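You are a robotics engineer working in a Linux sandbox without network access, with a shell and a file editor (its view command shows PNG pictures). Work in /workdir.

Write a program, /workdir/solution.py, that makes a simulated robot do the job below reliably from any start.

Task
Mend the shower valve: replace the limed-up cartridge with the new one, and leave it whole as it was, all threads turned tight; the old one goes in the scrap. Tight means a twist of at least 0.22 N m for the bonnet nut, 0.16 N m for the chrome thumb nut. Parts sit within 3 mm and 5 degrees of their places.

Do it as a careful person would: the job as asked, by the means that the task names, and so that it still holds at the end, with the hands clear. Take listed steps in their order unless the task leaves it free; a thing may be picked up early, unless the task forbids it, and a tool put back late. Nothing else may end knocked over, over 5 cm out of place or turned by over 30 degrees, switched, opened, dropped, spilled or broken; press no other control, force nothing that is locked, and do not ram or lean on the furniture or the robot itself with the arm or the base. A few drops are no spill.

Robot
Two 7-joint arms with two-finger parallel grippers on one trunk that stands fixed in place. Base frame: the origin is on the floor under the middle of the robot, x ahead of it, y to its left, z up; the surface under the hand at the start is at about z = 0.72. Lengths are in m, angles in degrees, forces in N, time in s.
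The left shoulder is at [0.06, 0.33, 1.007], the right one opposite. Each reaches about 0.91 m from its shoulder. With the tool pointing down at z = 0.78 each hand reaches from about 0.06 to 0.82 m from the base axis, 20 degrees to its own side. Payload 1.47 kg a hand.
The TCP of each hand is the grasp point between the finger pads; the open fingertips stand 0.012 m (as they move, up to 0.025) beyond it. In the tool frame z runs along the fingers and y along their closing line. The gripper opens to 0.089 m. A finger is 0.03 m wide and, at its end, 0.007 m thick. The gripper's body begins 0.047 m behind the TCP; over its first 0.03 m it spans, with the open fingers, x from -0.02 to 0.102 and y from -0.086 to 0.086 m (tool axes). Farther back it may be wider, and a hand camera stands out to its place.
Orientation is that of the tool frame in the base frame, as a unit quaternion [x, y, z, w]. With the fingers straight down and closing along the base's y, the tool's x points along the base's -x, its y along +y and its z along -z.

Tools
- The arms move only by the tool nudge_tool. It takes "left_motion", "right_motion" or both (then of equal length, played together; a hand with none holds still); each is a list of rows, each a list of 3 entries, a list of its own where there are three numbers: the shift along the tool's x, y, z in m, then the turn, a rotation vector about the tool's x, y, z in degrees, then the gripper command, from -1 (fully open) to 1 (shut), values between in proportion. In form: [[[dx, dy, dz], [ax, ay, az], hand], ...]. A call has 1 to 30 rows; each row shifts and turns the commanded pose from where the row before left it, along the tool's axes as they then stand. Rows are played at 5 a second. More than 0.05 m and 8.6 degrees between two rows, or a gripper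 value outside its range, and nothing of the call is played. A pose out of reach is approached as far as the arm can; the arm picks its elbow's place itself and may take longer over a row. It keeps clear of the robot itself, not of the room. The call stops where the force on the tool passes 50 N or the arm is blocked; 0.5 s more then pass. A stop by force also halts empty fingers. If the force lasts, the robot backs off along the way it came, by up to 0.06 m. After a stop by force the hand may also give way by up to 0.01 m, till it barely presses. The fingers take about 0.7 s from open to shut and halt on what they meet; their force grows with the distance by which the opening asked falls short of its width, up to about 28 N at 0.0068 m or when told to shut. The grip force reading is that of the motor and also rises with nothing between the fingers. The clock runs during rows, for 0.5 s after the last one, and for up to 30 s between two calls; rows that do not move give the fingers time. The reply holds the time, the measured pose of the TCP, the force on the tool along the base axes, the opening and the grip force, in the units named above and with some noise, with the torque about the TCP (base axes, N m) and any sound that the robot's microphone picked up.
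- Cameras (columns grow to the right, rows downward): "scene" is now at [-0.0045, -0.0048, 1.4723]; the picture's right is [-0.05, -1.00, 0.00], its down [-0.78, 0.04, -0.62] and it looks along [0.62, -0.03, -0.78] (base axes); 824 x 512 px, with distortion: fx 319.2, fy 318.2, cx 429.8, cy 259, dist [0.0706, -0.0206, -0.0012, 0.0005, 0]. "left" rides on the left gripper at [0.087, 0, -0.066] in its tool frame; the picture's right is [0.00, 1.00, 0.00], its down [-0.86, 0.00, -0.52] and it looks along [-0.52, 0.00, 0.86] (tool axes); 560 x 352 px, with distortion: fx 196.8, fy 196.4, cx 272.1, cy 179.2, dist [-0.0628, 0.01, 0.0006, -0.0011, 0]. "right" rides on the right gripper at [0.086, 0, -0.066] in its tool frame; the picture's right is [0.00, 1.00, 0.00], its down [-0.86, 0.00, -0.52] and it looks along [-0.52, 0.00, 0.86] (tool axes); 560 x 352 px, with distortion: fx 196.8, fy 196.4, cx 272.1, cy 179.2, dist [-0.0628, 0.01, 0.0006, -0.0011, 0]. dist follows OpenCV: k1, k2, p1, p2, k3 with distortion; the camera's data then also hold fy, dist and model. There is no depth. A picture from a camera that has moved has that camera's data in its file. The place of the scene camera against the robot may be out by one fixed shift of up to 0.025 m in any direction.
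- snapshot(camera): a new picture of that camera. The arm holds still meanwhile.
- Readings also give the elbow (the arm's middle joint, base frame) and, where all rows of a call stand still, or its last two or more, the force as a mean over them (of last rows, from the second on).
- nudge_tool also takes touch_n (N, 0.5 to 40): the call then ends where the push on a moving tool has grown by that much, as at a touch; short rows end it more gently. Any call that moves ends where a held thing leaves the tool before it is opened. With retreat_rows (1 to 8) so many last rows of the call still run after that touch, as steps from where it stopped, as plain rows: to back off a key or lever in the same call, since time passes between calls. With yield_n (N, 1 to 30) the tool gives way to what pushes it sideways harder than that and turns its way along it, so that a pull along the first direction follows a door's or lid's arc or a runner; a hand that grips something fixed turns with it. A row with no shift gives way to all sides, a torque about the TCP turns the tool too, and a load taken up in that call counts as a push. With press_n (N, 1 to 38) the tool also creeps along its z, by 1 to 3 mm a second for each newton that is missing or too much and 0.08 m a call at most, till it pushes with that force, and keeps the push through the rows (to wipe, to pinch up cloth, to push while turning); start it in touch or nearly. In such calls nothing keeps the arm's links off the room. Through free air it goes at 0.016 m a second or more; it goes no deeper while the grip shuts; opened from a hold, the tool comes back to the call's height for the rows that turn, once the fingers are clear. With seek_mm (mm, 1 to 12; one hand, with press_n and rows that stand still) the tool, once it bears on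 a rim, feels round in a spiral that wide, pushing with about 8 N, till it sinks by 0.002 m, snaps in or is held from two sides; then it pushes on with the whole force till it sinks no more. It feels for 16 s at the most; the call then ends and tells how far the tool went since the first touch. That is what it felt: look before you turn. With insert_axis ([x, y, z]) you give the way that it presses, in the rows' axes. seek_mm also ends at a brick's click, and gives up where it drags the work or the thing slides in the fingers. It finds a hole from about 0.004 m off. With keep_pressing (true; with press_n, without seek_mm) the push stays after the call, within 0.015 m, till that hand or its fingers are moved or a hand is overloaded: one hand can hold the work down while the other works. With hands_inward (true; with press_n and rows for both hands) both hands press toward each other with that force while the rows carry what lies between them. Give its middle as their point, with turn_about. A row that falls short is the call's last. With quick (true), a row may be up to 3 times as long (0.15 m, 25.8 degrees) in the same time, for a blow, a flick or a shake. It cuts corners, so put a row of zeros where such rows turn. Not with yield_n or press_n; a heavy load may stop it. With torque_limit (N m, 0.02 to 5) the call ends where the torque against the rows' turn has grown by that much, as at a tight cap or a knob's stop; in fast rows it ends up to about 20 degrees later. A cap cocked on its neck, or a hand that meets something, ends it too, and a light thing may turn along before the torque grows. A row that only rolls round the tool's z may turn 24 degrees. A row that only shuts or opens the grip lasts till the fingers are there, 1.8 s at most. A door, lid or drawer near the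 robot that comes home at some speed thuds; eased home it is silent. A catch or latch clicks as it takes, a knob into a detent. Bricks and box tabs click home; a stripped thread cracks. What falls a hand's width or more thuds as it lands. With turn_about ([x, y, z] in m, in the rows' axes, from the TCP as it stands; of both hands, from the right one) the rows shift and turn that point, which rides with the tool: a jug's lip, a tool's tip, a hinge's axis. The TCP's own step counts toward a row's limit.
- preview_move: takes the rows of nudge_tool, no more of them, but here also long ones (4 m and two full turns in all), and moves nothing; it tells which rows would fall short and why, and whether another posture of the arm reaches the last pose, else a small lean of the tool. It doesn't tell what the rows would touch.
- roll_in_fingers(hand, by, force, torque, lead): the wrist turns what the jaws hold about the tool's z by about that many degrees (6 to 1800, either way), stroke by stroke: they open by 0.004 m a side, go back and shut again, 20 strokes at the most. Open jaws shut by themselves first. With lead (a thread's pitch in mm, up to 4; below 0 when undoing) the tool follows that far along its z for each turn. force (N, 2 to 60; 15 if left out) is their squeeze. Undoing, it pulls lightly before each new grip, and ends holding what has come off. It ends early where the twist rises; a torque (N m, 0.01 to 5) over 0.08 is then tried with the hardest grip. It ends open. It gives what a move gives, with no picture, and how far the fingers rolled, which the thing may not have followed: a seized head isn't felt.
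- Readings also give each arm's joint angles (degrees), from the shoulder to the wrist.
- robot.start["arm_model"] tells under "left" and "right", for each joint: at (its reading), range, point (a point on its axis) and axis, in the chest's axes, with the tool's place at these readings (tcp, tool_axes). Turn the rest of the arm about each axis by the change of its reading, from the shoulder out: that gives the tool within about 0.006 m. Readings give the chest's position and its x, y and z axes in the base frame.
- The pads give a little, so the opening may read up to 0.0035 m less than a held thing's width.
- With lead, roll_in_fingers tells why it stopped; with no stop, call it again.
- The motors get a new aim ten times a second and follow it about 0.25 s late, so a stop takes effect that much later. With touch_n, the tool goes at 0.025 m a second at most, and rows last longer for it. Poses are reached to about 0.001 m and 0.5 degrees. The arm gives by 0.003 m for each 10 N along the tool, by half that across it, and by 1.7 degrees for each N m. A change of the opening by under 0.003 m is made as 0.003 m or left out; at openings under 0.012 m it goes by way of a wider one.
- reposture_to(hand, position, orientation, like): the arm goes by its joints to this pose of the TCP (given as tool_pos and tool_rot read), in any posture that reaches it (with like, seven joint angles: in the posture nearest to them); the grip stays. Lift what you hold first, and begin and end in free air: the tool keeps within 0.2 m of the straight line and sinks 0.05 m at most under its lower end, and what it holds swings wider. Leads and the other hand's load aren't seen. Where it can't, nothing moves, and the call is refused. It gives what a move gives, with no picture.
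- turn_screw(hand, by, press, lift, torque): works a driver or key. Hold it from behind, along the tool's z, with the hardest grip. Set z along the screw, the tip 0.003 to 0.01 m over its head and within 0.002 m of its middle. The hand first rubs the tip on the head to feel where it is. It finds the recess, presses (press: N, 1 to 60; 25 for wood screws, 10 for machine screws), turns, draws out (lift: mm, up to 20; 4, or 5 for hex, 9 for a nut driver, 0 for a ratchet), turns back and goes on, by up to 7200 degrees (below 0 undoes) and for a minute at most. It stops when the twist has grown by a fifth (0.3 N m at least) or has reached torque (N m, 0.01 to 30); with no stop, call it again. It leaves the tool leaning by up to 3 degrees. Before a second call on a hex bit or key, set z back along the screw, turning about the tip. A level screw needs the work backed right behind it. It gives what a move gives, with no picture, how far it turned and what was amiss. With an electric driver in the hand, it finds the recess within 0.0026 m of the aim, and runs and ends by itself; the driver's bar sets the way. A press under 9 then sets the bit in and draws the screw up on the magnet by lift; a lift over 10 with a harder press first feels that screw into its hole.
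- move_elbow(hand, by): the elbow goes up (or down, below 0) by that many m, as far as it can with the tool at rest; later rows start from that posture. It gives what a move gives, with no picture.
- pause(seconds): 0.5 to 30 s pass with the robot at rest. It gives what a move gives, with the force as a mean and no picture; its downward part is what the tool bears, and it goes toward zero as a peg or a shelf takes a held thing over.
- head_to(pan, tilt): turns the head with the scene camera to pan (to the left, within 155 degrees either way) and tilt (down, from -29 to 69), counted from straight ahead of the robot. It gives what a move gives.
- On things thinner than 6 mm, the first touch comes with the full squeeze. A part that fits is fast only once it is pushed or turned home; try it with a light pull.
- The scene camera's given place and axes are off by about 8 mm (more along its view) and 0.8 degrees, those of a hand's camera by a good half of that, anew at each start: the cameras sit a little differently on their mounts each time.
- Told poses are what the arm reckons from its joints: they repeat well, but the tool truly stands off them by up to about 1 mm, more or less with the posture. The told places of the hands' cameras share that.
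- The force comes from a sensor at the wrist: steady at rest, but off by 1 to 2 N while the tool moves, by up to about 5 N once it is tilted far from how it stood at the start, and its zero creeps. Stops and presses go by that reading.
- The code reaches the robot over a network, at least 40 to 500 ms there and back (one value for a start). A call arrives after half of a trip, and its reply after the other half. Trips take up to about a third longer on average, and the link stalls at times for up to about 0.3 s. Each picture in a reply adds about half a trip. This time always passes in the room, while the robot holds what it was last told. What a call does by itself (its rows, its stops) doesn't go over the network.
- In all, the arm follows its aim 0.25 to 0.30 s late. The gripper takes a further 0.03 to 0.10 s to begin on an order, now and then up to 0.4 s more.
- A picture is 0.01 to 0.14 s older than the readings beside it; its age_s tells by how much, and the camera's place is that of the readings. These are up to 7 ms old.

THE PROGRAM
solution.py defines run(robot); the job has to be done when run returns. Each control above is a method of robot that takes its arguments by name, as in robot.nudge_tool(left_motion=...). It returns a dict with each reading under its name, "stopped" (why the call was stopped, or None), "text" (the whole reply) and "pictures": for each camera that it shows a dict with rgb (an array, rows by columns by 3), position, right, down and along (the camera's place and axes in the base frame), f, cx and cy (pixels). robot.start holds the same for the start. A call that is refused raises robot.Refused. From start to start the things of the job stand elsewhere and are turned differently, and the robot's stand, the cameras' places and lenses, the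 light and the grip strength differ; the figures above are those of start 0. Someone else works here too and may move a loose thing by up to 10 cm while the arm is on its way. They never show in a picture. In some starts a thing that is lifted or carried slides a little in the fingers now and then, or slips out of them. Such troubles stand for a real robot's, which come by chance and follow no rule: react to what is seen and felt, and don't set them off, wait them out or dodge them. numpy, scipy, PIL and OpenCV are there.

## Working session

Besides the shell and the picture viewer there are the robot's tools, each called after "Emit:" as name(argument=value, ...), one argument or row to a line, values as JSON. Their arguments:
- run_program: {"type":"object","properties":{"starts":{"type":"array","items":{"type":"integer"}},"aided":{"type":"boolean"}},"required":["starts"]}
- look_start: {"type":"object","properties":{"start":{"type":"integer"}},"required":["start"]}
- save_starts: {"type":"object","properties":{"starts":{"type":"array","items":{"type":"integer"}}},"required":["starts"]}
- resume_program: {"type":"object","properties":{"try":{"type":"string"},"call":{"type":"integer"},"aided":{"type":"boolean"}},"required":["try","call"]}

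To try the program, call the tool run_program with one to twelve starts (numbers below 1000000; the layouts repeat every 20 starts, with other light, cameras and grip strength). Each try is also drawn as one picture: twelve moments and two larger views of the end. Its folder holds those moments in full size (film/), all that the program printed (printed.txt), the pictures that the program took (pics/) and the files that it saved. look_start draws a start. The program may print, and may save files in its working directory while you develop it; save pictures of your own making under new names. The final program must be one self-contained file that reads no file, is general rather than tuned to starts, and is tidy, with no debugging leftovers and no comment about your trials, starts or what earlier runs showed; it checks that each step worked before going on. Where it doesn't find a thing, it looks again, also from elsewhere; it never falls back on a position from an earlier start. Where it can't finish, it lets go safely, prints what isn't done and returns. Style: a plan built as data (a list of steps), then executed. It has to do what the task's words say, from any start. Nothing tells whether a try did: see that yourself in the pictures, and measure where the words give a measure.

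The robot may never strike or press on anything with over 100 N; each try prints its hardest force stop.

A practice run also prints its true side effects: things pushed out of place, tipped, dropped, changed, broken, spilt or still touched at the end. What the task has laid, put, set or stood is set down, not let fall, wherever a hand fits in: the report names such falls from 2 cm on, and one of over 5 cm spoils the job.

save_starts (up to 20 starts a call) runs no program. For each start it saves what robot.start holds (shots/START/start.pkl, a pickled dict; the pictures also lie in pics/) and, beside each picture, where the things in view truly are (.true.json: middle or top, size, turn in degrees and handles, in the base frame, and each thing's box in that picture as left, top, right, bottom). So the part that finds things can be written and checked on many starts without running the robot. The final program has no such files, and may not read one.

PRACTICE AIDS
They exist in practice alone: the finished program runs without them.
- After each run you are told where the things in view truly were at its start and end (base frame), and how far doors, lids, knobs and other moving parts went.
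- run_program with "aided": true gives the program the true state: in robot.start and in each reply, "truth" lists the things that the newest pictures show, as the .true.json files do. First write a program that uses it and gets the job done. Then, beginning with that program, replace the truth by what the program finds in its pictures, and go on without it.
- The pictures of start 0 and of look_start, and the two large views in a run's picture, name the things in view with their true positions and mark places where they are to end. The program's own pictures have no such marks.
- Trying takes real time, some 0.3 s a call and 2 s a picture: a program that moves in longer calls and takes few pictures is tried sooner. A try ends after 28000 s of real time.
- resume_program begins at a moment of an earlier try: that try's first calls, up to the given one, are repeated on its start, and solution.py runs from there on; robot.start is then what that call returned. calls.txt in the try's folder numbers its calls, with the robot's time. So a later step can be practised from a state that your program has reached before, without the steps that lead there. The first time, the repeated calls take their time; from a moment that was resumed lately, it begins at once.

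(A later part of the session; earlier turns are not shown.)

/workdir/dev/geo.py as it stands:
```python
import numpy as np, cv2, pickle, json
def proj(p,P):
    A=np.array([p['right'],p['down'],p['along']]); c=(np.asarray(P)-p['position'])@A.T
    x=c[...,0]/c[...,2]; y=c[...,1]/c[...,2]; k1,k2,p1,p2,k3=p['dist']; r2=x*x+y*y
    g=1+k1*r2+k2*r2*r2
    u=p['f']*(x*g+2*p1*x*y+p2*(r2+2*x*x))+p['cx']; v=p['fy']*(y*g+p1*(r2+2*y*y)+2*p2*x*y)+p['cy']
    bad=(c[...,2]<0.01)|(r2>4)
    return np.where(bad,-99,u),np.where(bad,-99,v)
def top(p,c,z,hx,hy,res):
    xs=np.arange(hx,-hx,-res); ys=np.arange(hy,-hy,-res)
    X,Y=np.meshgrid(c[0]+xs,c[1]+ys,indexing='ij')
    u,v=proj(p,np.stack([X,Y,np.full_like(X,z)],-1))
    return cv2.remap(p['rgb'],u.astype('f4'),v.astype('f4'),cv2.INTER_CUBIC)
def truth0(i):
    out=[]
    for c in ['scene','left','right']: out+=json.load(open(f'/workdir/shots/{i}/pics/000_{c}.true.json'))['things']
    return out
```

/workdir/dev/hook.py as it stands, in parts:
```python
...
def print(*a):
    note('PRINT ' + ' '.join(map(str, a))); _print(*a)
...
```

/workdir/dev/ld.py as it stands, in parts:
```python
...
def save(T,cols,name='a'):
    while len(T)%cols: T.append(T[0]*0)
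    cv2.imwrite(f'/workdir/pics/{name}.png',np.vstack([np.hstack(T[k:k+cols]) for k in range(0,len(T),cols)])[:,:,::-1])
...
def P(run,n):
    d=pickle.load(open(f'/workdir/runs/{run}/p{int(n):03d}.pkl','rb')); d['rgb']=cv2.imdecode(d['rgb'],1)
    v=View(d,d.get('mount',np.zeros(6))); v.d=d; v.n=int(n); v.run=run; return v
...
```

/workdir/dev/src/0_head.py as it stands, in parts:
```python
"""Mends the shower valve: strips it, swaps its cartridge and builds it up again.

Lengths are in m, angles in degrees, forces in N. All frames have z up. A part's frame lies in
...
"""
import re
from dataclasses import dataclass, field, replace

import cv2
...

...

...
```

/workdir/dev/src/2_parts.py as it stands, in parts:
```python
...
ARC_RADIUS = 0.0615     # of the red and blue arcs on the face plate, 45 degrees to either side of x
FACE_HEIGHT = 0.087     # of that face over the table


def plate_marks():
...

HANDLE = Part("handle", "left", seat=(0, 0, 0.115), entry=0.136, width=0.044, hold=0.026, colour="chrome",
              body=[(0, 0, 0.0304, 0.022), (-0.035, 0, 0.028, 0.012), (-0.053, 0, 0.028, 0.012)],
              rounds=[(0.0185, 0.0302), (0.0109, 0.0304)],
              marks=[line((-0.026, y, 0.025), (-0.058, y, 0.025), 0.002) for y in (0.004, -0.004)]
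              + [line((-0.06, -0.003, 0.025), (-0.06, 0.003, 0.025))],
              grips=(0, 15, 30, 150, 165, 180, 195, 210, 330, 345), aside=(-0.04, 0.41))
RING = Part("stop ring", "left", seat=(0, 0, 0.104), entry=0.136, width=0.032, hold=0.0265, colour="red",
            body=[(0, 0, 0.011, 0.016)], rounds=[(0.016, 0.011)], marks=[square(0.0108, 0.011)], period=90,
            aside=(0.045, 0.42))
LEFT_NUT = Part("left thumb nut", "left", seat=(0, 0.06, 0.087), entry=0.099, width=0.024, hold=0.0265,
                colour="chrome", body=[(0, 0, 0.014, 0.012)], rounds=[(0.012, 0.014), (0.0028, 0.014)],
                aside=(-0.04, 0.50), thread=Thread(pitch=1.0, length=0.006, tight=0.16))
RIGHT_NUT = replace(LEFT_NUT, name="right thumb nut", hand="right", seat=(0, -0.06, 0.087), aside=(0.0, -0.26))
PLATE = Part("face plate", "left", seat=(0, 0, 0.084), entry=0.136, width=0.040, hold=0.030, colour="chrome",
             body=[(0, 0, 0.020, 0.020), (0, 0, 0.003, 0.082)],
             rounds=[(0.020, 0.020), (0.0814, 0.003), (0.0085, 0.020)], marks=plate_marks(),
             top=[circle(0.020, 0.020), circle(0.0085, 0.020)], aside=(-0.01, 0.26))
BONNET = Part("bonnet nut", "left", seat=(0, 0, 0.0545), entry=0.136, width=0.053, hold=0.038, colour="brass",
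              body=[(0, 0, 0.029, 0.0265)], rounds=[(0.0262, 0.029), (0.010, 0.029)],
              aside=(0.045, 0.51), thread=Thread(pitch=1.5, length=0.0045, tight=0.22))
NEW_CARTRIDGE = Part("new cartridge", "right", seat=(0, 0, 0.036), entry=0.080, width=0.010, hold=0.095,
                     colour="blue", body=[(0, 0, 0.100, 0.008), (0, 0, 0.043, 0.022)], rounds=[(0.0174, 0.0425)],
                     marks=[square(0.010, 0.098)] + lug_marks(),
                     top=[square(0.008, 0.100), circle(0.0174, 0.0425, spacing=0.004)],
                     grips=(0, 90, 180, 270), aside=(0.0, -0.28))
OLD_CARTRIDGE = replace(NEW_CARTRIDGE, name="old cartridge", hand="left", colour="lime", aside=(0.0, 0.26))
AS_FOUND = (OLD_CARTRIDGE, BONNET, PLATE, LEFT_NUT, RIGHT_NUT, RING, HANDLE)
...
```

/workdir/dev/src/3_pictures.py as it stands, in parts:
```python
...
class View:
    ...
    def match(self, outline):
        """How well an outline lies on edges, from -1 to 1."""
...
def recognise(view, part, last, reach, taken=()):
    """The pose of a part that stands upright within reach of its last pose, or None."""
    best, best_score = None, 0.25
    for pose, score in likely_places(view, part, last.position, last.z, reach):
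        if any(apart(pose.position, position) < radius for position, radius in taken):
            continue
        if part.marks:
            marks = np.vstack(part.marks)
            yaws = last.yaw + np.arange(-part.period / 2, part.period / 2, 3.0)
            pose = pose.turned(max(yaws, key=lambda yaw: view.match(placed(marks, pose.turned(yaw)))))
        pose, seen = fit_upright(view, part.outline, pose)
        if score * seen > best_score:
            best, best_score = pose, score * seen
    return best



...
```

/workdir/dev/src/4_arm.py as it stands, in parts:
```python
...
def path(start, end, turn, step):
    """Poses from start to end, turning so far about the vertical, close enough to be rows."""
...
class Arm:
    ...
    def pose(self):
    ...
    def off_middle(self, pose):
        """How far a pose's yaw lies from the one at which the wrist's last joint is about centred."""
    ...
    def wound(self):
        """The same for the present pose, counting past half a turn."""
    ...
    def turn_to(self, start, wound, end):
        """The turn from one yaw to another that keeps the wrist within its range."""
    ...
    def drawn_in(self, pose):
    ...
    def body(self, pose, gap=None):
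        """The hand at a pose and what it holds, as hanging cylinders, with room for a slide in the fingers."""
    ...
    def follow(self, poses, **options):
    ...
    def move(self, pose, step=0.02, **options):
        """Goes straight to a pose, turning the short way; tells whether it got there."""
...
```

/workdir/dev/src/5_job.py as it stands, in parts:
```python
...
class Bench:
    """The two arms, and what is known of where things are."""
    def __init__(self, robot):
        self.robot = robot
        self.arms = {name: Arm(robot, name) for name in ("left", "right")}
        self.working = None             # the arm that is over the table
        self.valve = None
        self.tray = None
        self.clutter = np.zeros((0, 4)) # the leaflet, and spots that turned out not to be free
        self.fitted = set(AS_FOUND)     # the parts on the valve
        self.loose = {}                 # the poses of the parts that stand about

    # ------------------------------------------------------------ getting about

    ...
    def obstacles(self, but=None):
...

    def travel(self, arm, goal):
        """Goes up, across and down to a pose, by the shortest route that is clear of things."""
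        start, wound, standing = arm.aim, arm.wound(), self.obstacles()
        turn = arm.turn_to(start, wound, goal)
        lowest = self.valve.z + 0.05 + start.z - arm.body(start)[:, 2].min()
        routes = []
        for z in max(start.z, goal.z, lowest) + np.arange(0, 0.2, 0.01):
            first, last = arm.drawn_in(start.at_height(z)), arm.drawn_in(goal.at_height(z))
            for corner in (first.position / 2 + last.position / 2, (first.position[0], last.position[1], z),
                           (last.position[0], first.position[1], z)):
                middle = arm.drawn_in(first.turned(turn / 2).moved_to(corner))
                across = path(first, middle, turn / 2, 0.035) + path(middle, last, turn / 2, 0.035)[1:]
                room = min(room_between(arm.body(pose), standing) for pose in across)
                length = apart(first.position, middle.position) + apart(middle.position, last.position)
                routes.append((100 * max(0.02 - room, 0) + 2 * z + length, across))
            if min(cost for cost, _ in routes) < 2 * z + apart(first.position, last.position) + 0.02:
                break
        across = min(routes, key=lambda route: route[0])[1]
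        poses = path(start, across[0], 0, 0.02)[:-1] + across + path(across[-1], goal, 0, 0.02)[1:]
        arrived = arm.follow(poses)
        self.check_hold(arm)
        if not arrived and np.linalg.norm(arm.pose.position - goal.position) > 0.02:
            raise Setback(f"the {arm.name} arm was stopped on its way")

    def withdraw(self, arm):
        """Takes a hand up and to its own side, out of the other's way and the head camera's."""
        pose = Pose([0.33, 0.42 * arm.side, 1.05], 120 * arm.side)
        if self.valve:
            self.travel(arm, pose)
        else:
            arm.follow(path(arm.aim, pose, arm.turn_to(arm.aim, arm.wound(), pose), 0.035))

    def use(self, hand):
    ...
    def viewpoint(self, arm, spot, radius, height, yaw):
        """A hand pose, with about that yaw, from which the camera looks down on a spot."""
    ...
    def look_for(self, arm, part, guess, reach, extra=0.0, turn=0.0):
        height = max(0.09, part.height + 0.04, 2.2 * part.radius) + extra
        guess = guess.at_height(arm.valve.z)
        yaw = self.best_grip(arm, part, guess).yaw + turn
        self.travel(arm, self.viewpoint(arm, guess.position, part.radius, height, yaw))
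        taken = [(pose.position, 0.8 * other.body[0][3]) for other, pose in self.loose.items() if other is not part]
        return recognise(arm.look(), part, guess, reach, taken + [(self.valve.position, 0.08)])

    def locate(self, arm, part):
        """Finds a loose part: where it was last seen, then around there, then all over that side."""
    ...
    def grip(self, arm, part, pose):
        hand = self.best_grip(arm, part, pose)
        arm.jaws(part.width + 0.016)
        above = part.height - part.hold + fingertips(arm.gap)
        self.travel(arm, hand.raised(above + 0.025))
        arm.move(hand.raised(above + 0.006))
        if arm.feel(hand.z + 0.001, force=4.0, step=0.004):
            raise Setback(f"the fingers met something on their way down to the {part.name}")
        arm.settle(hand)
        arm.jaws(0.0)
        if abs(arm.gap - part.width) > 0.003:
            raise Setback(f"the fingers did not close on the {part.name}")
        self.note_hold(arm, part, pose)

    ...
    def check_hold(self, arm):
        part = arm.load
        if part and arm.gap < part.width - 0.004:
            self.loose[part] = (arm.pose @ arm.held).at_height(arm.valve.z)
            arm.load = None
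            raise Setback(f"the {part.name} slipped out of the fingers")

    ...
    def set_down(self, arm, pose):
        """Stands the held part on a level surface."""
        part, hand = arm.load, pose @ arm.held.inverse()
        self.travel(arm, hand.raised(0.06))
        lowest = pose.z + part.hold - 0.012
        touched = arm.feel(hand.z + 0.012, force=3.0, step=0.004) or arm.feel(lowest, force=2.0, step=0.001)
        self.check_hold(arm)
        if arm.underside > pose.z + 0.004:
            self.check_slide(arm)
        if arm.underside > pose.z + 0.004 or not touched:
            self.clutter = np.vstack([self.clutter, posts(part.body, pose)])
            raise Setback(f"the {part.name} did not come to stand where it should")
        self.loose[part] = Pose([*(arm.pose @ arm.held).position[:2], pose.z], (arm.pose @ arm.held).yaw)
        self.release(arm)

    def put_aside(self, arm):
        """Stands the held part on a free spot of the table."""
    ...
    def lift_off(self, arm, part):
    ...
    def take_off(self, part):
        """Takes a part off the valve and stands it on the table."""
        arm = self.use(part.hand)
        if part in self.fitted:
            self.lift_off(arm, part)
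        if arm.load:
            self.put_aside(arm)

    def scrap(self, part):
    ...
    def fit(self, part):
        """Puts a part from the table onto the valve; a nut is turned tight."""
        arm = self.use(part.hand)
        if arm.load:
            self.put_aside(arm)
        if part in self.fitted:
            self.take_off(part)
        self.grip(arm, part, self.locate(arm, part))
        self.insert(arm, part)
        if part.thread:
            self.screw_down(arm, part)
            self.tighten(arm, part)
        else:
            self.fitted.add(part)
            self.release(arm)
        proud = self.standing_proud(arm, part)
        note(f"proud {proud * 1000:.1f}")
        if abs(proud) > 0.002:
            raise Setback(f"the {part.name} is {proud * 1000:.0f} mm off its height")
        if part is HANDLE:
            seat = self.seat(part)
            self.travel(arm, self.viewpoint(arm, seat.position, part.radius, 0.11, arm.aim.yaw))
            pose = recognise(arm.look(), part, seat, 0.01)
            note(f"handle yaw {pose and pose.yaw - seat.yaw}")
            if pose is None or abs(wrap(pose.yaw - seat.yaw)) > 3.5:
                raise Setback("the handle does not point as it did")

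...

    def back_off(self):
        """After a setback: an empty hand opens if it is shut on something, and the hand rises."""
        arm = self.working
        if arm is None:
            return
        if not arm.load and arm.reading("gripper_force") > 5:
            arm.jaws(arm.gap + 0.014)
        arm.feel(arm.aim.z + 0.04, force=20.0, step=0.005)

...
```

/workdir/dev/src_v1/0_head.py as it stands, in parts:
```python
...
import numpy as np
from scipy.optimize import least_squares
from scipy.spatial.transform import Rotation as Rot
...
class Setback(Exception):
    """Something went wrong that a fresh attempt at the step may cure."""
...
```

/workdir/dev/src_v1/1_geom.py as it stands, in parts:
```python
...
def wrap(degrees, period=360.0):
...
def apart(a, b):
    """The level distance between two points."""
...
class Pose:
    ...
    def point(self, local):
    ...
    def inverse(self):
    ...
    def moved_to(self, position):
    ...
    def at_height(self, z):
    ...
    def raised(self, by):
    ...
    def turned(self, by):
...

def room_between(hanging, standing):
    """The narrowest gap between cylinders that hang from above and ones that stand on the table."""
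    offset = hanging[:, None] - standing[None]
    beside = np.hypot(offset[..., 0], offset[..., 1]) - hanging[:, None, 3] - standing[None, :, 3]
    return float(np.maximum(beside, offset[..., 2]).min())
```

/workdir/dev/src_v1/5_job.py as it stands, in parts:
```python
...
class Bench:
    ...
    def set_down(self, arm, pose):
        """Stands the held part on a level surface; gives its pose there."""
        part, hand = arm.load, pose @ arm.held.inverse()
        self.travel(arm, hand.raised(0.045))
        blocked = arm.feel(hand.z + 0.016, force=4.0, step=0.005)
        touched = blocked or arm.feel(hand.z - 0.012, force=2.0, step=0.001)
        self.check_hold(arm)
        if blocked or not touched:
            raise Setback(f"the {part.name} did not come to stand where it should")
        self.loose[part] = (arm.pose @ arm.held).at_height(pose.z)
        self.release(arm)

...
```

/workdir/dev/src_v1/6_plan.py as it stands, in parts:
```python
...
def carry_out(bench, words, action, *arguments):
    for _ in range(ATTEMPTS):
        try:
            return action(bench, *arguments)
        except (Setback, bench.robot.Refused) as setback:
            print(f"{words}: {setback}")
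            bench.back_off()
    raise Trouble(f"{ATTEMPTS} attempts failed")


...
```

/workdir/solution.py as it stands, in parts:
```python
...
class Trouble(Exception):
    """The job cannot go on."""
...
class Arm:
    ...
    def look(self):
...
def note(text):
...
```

```bash
cd /workdir/runs && for s in 32 33 34 35 36 38; do echo "$s: $(grep -h DROP 018_start$s/trace.txt | sed 's/.*DROP //; s/ at row / /; s/ of /\//' | tr '\n' ';')"; python3 - <<E
import re
last={}
for l in open('018_start$s/trace.txt'):
    m=re.match(r' +T (.*?) (-?\d\.\d+) (\S+) (\S+) y(\S+) t(\S+)',l)
    if m: last.setdefault(m[1],[]).append(' '.join(m.groups()[1:]))
print('    ',' | '.join(k.split()[-1]+' '+v[-1] for k,v in last.items() if 'scrap' not in k and 'leaf' not in k and 'thumb' not in k))
E
grep -h "END.*thumb" 018_start$s/trace.txt; done; grep -h "valve seen" 018_start*/trace.txt | awk '{printf "%s ",$4}'; grep -B3 -A3 "force" 018_start39/trace.txt | cut -c1-240 | head -30
```

```text
32: handle 11/20;stop ring 3/21;left thumb nut 8/19;right thumb nut 13/30;face plate 4/17;bonnet nut 8/23;old cartridge 0/14;new cartridge 11/24;
     handle 0.456 0.405 0.735 -74 0 | plate 0.439 0.172 0.755 -69 18 | cartridge 0.610 -0.222 0.738 -174 90 | nut 0.455 0.251 0.741 144 164 | cartridge 0.473 0.000 0.806 -90 0
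      * END chrome thumb nut -0.001 0.377 0.007 y-92 t0
      * END chrome thumb nut 0.053 0.111 0.031 y-96 t90
33: handle 12/19;stop ring 13/21;left thumb nut 3/19;right thumb nut 14/30;face plate 12/18;bonnet nut 1/23;old cartridge 8/14;new cartridge 0/30;
     handle 0.493 0.517 0.735 -88 180
34: handle 9/21;stop ring 6/22;left thumb nut 4/19;right thumb nut 20/30;face plate 9/17;bonnet nut 4/23;old cartridge 6/14;new cartridge 4/22;
     handle 0.670 0.213 0.737 -82 90 | plate 0.561 0.241 0.740 -91 7 | cartridge 0.559 -0.177 0.736 98 90 | nut 0.688 0.299 0.750 -170 46 | cartridge 0.638 0.239 0.746 6 97
      * END chrome thumb nut -0.007 0.202 0.007 y57 t180
      * END chrome thumb nut -0.073 -0.266 0.011 y-5 t48
35: handle 10/21;stop ring 12/21;left thumb nut 5/19;right thumb nut 10/19;face plate 0/17;
     handle 0.481 0.302 0.737 -158 90 | plate 0.476 0.049 0.814 -90 0 | ring 0.512 0.404 0.725 -39 0 | cartridge 0.473 0.050 0.806 -90 0
      * END chrome thumb nut -0.131 0.220 0.006 y105 t180
      * END chrome thumb nut -0.003 -0.152 0.013 y43 t125
36: handle 6/19;stop ring 5/21;left thumb nut 3/19;right thumb nut 11/19;face plate 4/17;bonnet nut 11/23;old cartridge 7/14;new cartridge 0/16;
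     handle 0.492 0.259 0.735 -76 0 | plate 0.464 0.169 0.758 -97 20 | ring 0.708 0.093 0.725 152 0 | nut 0.473 0.338 0.735 -132 180 | cartridge 0.525 0.236 0.741 49 107
      * END chrome thumb nut 0.294 -0.116 -0.707 y148 t90
      * END chrome thumb nut 0.033 -0.203 0.007 y-62 t180
38: handle 4/22;stop ring 0/21;left thumb nut 7/19;right thumb nut 9/19;face plate 6/17;bonnet nut 3/23;old cartridge 0/14;new cartridge 5/18;
     handle 0.504 0.231 0.735 40 0 | plate 0.463 0.131 0.754 -90 18 | cartridge 0.626 -0.388 0.739 -140 90 | ring 0.427 0.253 0.725 -157 0 | nut 0.473 0.009 0.776 -36 10 | cartridge 0.584 -0.106 0.737 11 90
      * END chrome thumb nut -0.647 0.372 -0.713 y-143 t180
      * END chrome thumb nut 0.010 -0.169 0.007 y-6 t0
0.83 0.83 0.80 0.80 0.79 0.79 0.80 0.81 0.81 0.81 0.79 0.79 0.81 0.81 0.79 0.79 0.77 0.77 0.83 0.83 0.83 0.83 0.79 0.79 0.85 0.85 0.80 0.80 0.79 0.79 0.76 0.76 55 t120 l lift_off>grip>travel p 0.4241 0.0489 0.8849 e -0.2 -0.1 89.8 F -2.0 1.8 8.4 Tz -0.01 g 0.0488 3 j7 -50 
        T shower handle 0.406 0.048 0.850 y-89 t2
56 t121 l take_off>lift_off>grip p 0.4240 0.0486 0.8826 e 1.0 0.0 89.6 F -13.7 11.2 43.2 Tz -0.12 g 0.0536 15 j7 -51 
57 t122 l lift_off>grip>feel p 0.4232 0.0486 0.8834 e 2.0 -0.1 89.7 F -0.8 2.7 7.8 Tz -0.03 g 0.0467 3 j7 -52 stops so far: 1, the hardest at 55 N | stopped in row 2 (left hand): the force on the tool passed its limit at 55 N (the readings 
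        T shower handle 0.404 0.049 0.850 y-89 t3
      * PRINT take off the stop ring: the fingers met something on their way down to the stop ring
58 t125 l _run_code>back_off>feel p 0.4214 0.0481 0.9201 e 1.5 -0.2 89.6 F 0.1 0.0 -0.2 Tz 0.00 g 0.0491 0 j7 -52 stops so far: 1, the hardest at 55 N
--
70 t145 l lift_off>grip>travel p 0.4245 0.0496 0.8850 e 0.2 0.0 89.7 F -1.8 1.6 8.0 Tz -0.05 g 0.0485 2 j7 -51 stops so far: 1, the hardest at 55 N
71 t146 l take_off>lift_off>grip p 0.4240 0.0491 0.8819 e 1.5 0.0 89.5 F -14.3 11.7 41.7 Tz -0.22 g 0.0532 14 j7 -52 stops so far: 1, the hardest at 55 N
        T shower handle 0.406 0.047 0.850 y-87 t4
72 t147 l lift_off>grip>feel p 0.4227 0.0493 0.8831 e 2.4 -0.2 89.3 F -0.5 3.4 9.6 Tz -0.05 g 0.0476 9 j7 -52 stops so far: 2, the hardest at 58 N | stopped in row 2 (left hand): the force on the tool passed its limit at 58 N (the readings 
      * PRINT take off the stop ring: the fingers met something on their way down to the stop ring
73 t149 l _run_code>back_off>jaws p 0.4226 0.0486 0.8836 e 2.0 -0.2 89.3 F 0.2 0.1 -0.1 Tz 0.00 g 0.0615 0 j7 -52 stops so far: 2, the hardest at 58 N
        T shower handle 0.406 0.048 0.850 y-88 t0
```

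```bash
cd /workdir/runs && f(){ awk "/== $2/{p=1} p{print} /$3/{if(p&&n++)exit}" $1/trace.txt | grep -A9 -m1 "$4" | sed 's/ e .* F / F /; s/ Tz.* g / g /' | cut -c1-150; echo; }; f 015_start27 "take off the handle" "==" "grip>jaws.* 28 j7"; f 015_start23 "undo the bonnet" "==" "come off"; f 015_start23 "put the old" "==" "grip>jaws.* 28 j7";  f 015_start27 "put the old" "==" "grip>jaws.* 28 j7"
```

```text
160 t824 l lift_off>unscrew>roll p 0.5750 -0.0497 0.8240 F -0.7 -0.5 -1.7 g 0.0532 28 j7 166 fingers rolled: -180.0 | strokes: 2 | stopped: it has com
161 t826 l lift_off>unscrew>jaws p 0.5750 -0.0497 0.8240 F -0.8 -0.5 -1.8 g 0.0532 28 j7 166 
162 t830 l take_off>lift_off>feel p 0.5747 -0.0490 0.9102 F -0.3 -0.6 -1.8 g 0.0532 28 j7 168 
163 t836 l put_aside>set_down>travel p 0.6126 0.4706 0.8095 F -0.5 -0.6 -1.6 g 0.0532 28 j7 91 
164 t838 l put_aside>set_down>feel p 0.6129 0.4712 0.7805 F -0.1 -0.4 -1.3 g 0.0532 28 j7 90 
165 t842 l put_aside>set_down>feel p 0.6132 0.4714 0.7659 F -0.2 -0.7 0.3 g 0.0532 28 j7 89 stopped in row 17 (left hand): touch
166 t844 l set_down>release>jaws p 0.6132 0.4715 0.7659 F -0.2 -0.7 0.3 g 0.0668 0 j7 89 
167 t845 l put_aside>set_down>release p 0.6128 0.4709 0.7860 F -0.3 -0.4 0.1 g 0.0668 0 j7 90 
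== put the old cartridge in the scrap

178 t867 l lift_off>grip>jaws p 0.5757 -0.0496 0.8517 F -0.5 -0.2 0.1 g 0.0100 28 j7 -51 
179 t870 l scrap>lift_off>feel p 0.5754 -0.0497 0.9057 F -0.2 0.1 -1.0 g 0.0100 28 j7 -51 
180 t876 l _run_code>scrap>travel p 0.7052 0.2724 0.9607 F -0.3 -0.2 -0.8 g 0.0100 28 j7 59 
181 snap left _run_module_as_main>_run_code>scrap
        T stop ring 0.617 0.370 0.725 y-30 t0
        T bonnet nut 0.613 0.471 0.735 y-60 t0
        T limed-up cartridge 0.707 0.271 0.896 y60 t1
182 t878 l scrap>set_down>travel p 0.7354 0.3092 0.8646 F -0.2 -0.4 -0.3 g 0.0100 28 j7 54 
        T limed-up cartridge 0.737 0.307 0.800 y60 t1
183 t881 l scrap>set_down>feel p 0.7356 0.3089 0.8387 F -0.3 -0.1 0.2 g 0.0100 28 j7 53 stopped in row 6 (left hand): touch
```

```bash
cd /workdir/dev && ls ../runs/018_start34/film ../runs/018_start34/pics | head -30; cat > t_v.py <<'E'
from ld import *
T=[]
for s in (32,34,36,38):
    run=f'018_start{s}'; n=[int(l.split()[0]) for l in open(f'/workdir/runs/{run}/trace.txt') if 'snap scene' in l][-1]
    v=P(run,n); im=v.picture['rgb'][150:350,230:590]; T.append(cv2.resize(im,None,fx=2,fy=2,interpolation=cv2.INTER_CUBIC))
save(T,2)
E
python3 t_v.py
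```

```text
../runs/018_start34/film:
00_0s.png
01_14s.png
02_32s.png
03_50s.png
04_70s.png
05_88s.png
06_109s.png
07_261s.png
08_385s.png
09_535s.png
10_744s.png
11_770s.png

../runs/018_start34/pics:
000_left.json
000_left.png
000_right.json
000_right.png
000_scene.json
000_scene.png
005_scene.json
005_scene.png
008_right.json
008_right.png
010_right.json
010_right.png
013_right.json
013_right.png
015_right.json
```

View /workdir/pics/a.png

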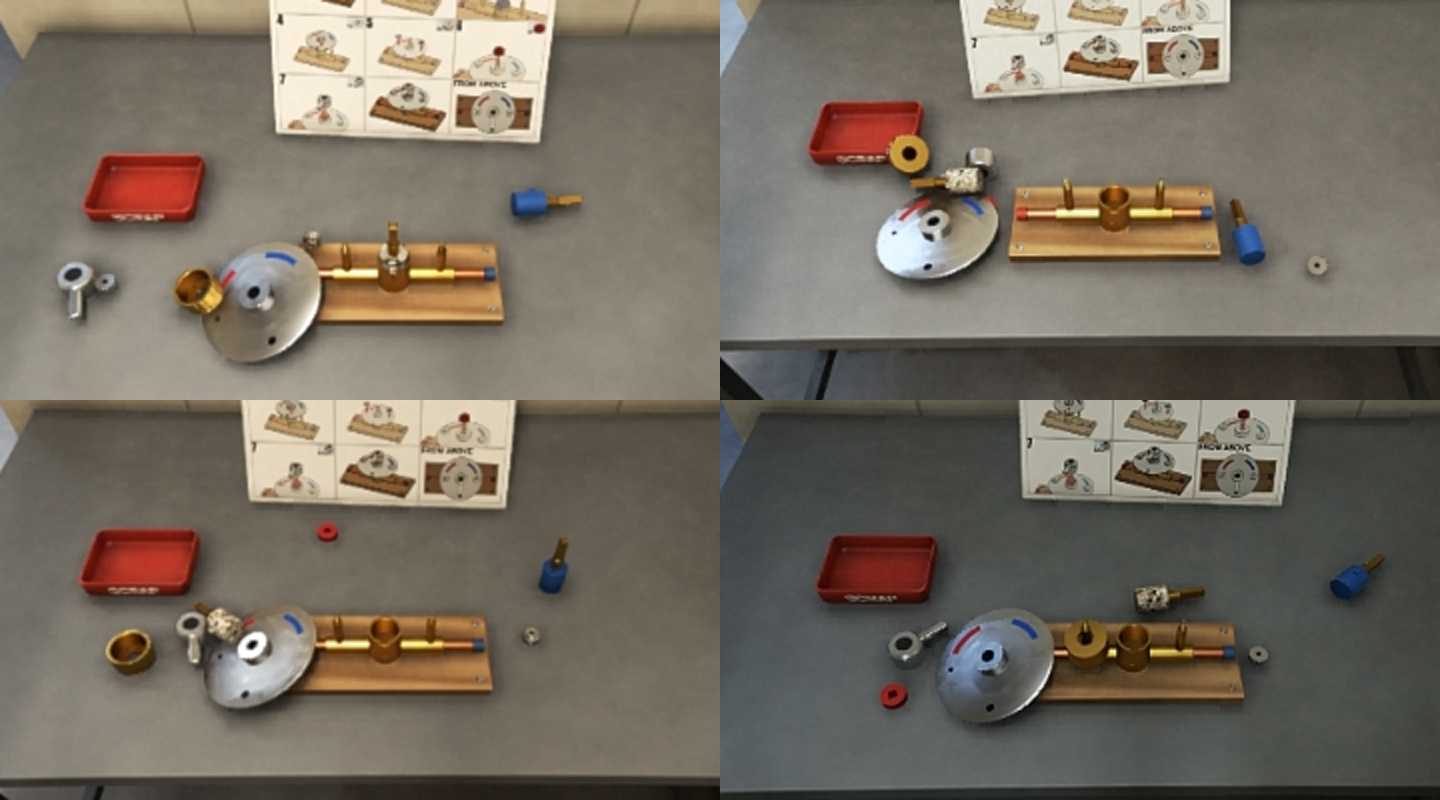

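```bash
cd /workdir/dev && python3 - <<'E'
def sub(path, old, new):
    s=open(path).read(); assert s.count(old)==1,(path,old,s.count(old)); open(path,'w').write(s.replace(old,new))
G='src/1_geom.py'
s=open(G).read(); a=s.index("def room_between")
s=s[:a]+'''def gaps(hanging, standing):
    """The level and upright gaps between cylinders that hang from above and ones that stand on the table."""
    offset = hanging[:, None] - standing[None]
    return np.hypot(offset[..., 0], offset[..., 1]) - hanging[:, None, 3] - standing[None, :, 3], offset[..., 2]


def room_between(hanging, standing):
    return float(np.maximum(*gaps(hanging, standing)).min())


def rise_to_clear(hanging, standing, margin):
    beside, above = gaps(hanging, standing)
    return margin - float(above[beside < margin].min())
'''
open(G,'w').write(s)
J='src/5_job.py'
s=open(J).read()
a=s.index("    def travel"); b=s.index("    def withdraw")
s=s[:a]+'''    def travel(self, arm, goal):
        """Goes to a pose over whatever stands in between; a load is kept as low as that allows."""
        start, step = arm.aim, 0.025 if arm.load else 0.035
        turn = arm.turn_to(start, arm.wound(), goal)
        standing = np.vstack([self.obstacles(), [*self.valve.raised(0.015).position, np.inf]])
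        lowest = -np.inf if arm.load else max(start.z, goal.z)
        routes = []
        for corner in (start.position / 2 + goal.position / 2, (start.position[0], goal.position[1], goal.z),
                       (goal.position[0], start.position[1], goal.z)):
            middle = start.turned(turn / 2).moved_to(corner)
            across = path(start, middle, turn / 2, step) + path(middle, goal, turn / 2, step)[1:]
            for _ in range(2):
                needed = np.array([max(pose.z + rise_to_clear(arm.body(pose), standing, 0.02), lowest) for pose in across])
                heights = np.minimum(np.maximum.accumulate(needed), np.maximum.accumulate(needed[::-1])[::-1])
                heights = maximum_filter1d(np.maximum(heights, np.minimum(start.z, goal.z)), 3)
                across = [arm.drawn_in(pose.at_height(z)) for pose, z in zip(across, heights)]
            length = sum(apart(a.position, b.position) for a, b in zip(across, across[1:]))
            routes.append((length + heights.max() + heights.mean(), across))
        stops = [start] + min(routes, key=lambda route: route[0])[1] + [goal]
        poses = [start]
        for a, b in zip(stops, stops[1:]):
            poses += path(a, b, wrap(b.yaw - a.yaw), 0.02 if apart(a.position, b.position) < 0.01 else 0.036)[1:]
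        arrived = arm.follow(poses)
        self.check_hold(arm)
        if not arrived and np.linalg.norm(arm.pose.position - goal.position) > 0.02:
            raise Setback(f"the {arm.name} arm was stopped on its way")

'''+s[b:]
s=s.replace('''        arm.move(hand.raised(above + 0.006))
        if arm.feel''','''        if arm.feel''')
open(J,'w').write(s)
sub('src/0_head.py',"from scipy.optimize","from scipy.ndimage import maximum_filter1d\nfrom scipy.optimize")
E
cat > t_route.py <<'E'
from ld import *
class R:
    Refused=Exception
    start={f'{h}_{k}':v for h in('left','right') for k,v in dict(tool_pos=[0.4,0.1,1.0],tool_rot=[0,1,0,0],finger_gap=0.024).items()}
b=Bench(R); b.valve=Pose([0.525,-0.05,0.72]); arm=b.arms['left']; arm.valve=b.valve; arm.wound=lambda: arm.off_middle(arm.aim)
b.check_hold=lambda a:None
def show(poses): print(len(poses),' '.join('%.2f,%.2f,%.3f'%tuple(b.valve.inverse().point((p@arm.held).position)) for p in poses)); return True
arm.follow=show
b.fitted-={HANDLE,RING,LEFT_NUT}; b.loose={HANDLE:b.valve@Pose([-0.04,0.41,0],30),RING:b.valve@Pose([0.045,0.42,0])}
arm.load=LEFT_NUT; arm.held=Pose([0,0,-LEFT_NUT.hold]); arm.aim=b.valve@Pose([0,0.06,0.109+0.0265],150)
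t=time.time(); b.travel(arm,b.valve@Pose([-0.04,0.5,0.06+0.0265],120)); print(time.time()-t)
arm.aim=b.valve@Pose([-0.04,0.5,0.0265],120); b.travel(arm,b.valve@Pose([0,0.06,0.129+0.0265],170))
b.fitted={NEW_CARTRIDGE,BONNET}; arm.load=PLATE; arm.held=Pose([0,0,-PLATE.hold],-120); arm.aim=b.valve@Pose([-0.01,0.26,0.03],120); b.travel(arm,b.valve@Pose([0,0,0.166+0.03],120))
E
python3 t_route.py
```

```text
22 0.00,0.06,0.109 0.00,0.06,0.129 -0.00,0.08,0.129 -0.00,0.11,0.129 -0.01,0.13,0.117 -0.01,0.15,0.101 -0.01,0.16,0.085 -0.01,0.18,0.085 -0.01,0.21,0.073 -0.02,0.23,0.060 -0.02,0.26,0.060 -0.02,0.28,0.060 -0.02,0.30,0.060 -0.02,0.33,0.060 -0.03,0.35,0.060 -0.03,0.38,0.060 -0.03,0.40,0.060 -0.03,0.43,0.060 -0.04,0.45,0.060 -0.04,0.48,0.060 -0.04,0.50,0.060 -0.04,0.50,0.060
0.010880231857299805
25 -0.04,0.50,0.000 -0.04,0.50,0.015 -0.04,0.50,0.030 -0.04,0.50,0.045 -0.04,0.48,0.060 -0.04,0.46,0.060 -0.03,0.43,0.060 -0.03,0.41,0.060 -0.03,0.39,0.060 -0.03,0.37,0.060 -0.03,0.35,0.060 -0.02,0.32,0.060 -0.02,0.30,0.060 -0.02,0.28,0.060 -0.02,0.26,0.060 -0.02,0.24,0.060 -0.01,0.21,0.060 -0.01,0.19,0.085 -0.01,0.17,0.085 -0.01,0.15,0.105 -0.01,0.13,0.117 -0.00,0.10,0.129 -0.00,0.08,0.129 0.00,0.06,0.129 0.00,0.06,0.129
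27 -0.01,0.26,0.000 -0.01,0.26,0.015 -0.01,0.26,0.030 -0.01,0.26,0.045 -0.01,0.26,0.045 -0.01,0.26,0.045 -0.01,0.26,0.045 -0.00,0.26,0.045 -0.00,0.26,0.045 -0.00,0.26,0.045 -0.00,0.26,0.058 -0.00,0.26,0.072 0.00,0.26,0.085 0.00,0.24,0.085 0.00,0.21,0.085 0.00,0.20,0.107 0.00,0.19,0.129 0.00,0.17,0.129 0.00,0.14,0.129 0.00,0.13,0.147 0.00,0.12,0.166 0.00,0.09,0.166 0.00,0.07,0.166 0.00,0.05,0.166 0.00,0.02,0.166 0.00,0.00,0.166 0.00,0.00,0.166
```

```bash
cd /workdir/dev && python3 - <<'E'
def sub(path, old, new):
    s=open(path).read(); assert s.count(old)==1,(path,old,s.count(old)); open(path,'w').write(s.replace(old,new))
J='src/5_job.py'
sub(J,'''            self.loose[part] = (arm.pose @ arm.held).at_height(arm.valve.z)
            arm.load = None
''','''            self.lost, arm.load = (part, arm.pose @ arm.held), None
            self.fitted.discard(part)
''')
sub(J,'''        self.loose = {}                 # the poses of the parts that stand about
''','''        self.loose = {}                 # the poses of the parts that stand about
        self.lost = None                # a part that has slipped from the fingers, and where
''')
sub(J,"self.travel(arm, hand.raised(0.06))","self.travel(arm, hand.raised(0.045))")
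sub(J,'''        taken = [(pose.position, 0.8 * other.body[0][3]) for other, pose in self.loose.items() if other is not part]
        return recognise(arm.look(), part, guess, reach, taken + [(self.valve.position, 0.08)])
''','''        return recognise(arm.look(), part, guess, reach, self.taken(part) + [(self.valve.position, 0.08)])[0]

    def taken(self, but):
        """The places and radii of the other loose parts."""
        return [(pose.position, 0.8 * part.body[0][3]) for part, pose in self.loose.items() if part is not but]
''')
sub(J,"pose = recognise(arm.look(), part, seat, 0.01)","pose = recognise(arm.look(), part, seat, 0.01)[0]")
sub(J,'''        if part in self.fitted:
            self.lift_off(arm, part)
        if not arm.load:
            raise Trouble(f"the {part.name} was lost")
''','''        if part in self.fitted:
            self.lift_off(arm, part)
        if not arm.load:
            self.grip(arm, part, self.locate(arm, part))
''')
sub(J,'''    def back_off(self):''','''    def recover(self):
        """Finds the part that slipped from the fingers; unless it is back on its seat, puts it aside."""
        part, last = self.lost
        arm, seat = self.use(part.hand), self.seat(part)
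        resting = seat.raised(part.thread.length) if part.thread else seat
        taken = self.taken(part) + [(self.seat(nut).position, 0.01) for nut in {LEFT_NUT, RIGHT_NUT} & self.fitted]
        floors = [0.0, BOARD_HEIGHT] + [FACE_HEIGHT] * (PLATE in self.fitted)
        for yaw in (120, 210, 60, 270):
            spot = last.at_height(arm.valve.z)
            self.travel(arm, self.viewpoint(arm, spot.position, 0.08, 0.19, yaw * arm.side))
            view = arm.look()
            sightings = [recognise(view, part, spot.raised(floor), 0.2, taken) for floor in floors]
            sightings += [recognise(view, part, pose, 0.01) for pose in (resting, seat.at_height(spot.z + part.entry))]
            note(f"recover {[(p and p.position.round(3), round(s, 2)) for p, s in sightings]}")
            pose, score = max(sightings, key=lambda sighting: sighting[1])
            if score > 0.35:
                break
        else:
            raise Trouble(f"the {part.name} was not found upright after it slipped")
        if apart(pose.position, seat.position) < 0.005 and pose.z == resting.z:
            self.fitted.add(part)
        elif pose.z == spot.z:
            self.loose[part] = pose
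        else:
            self.grip(arm, part, pose)
        self.lost = None
        if arm.load:
            self.put_aside(arm)

    def back_off(self):''')
sub('src/2_parts.py',"FACE_HEIGHT = 0.087     # of that face over the table\n","FACE_HEIGHT = 0.087     # of that face over the table\nBOARD_HEIGHT = 0.02\n")
sub('src/2_parts.py','colour="lime"','colour="chrome"')
sub('src/3_pictures.py','''    """The pose of a part that stands upright within reach of its last pose, or None."""''','''    """The pose of a part that stands upright within reach of its last pose, or None, and its score."""''')
sub('src/3_pictures.py','''            best, best_score = pose, score * seen
    return best
''','''            best, best_score = pose, score * seen
    return best, best_score
''')
sub('src/6_plan.py','''        try:
            return action(bench, *arguments)''','''        try:
            if bench.lost:
                bench.recover()
            return action(bench, *arguments)''')
E
./build.sh dev; python3 -m pyflakes ../solution.py 2>/dev/null | head
```

```text
1275 ../solution.py
```

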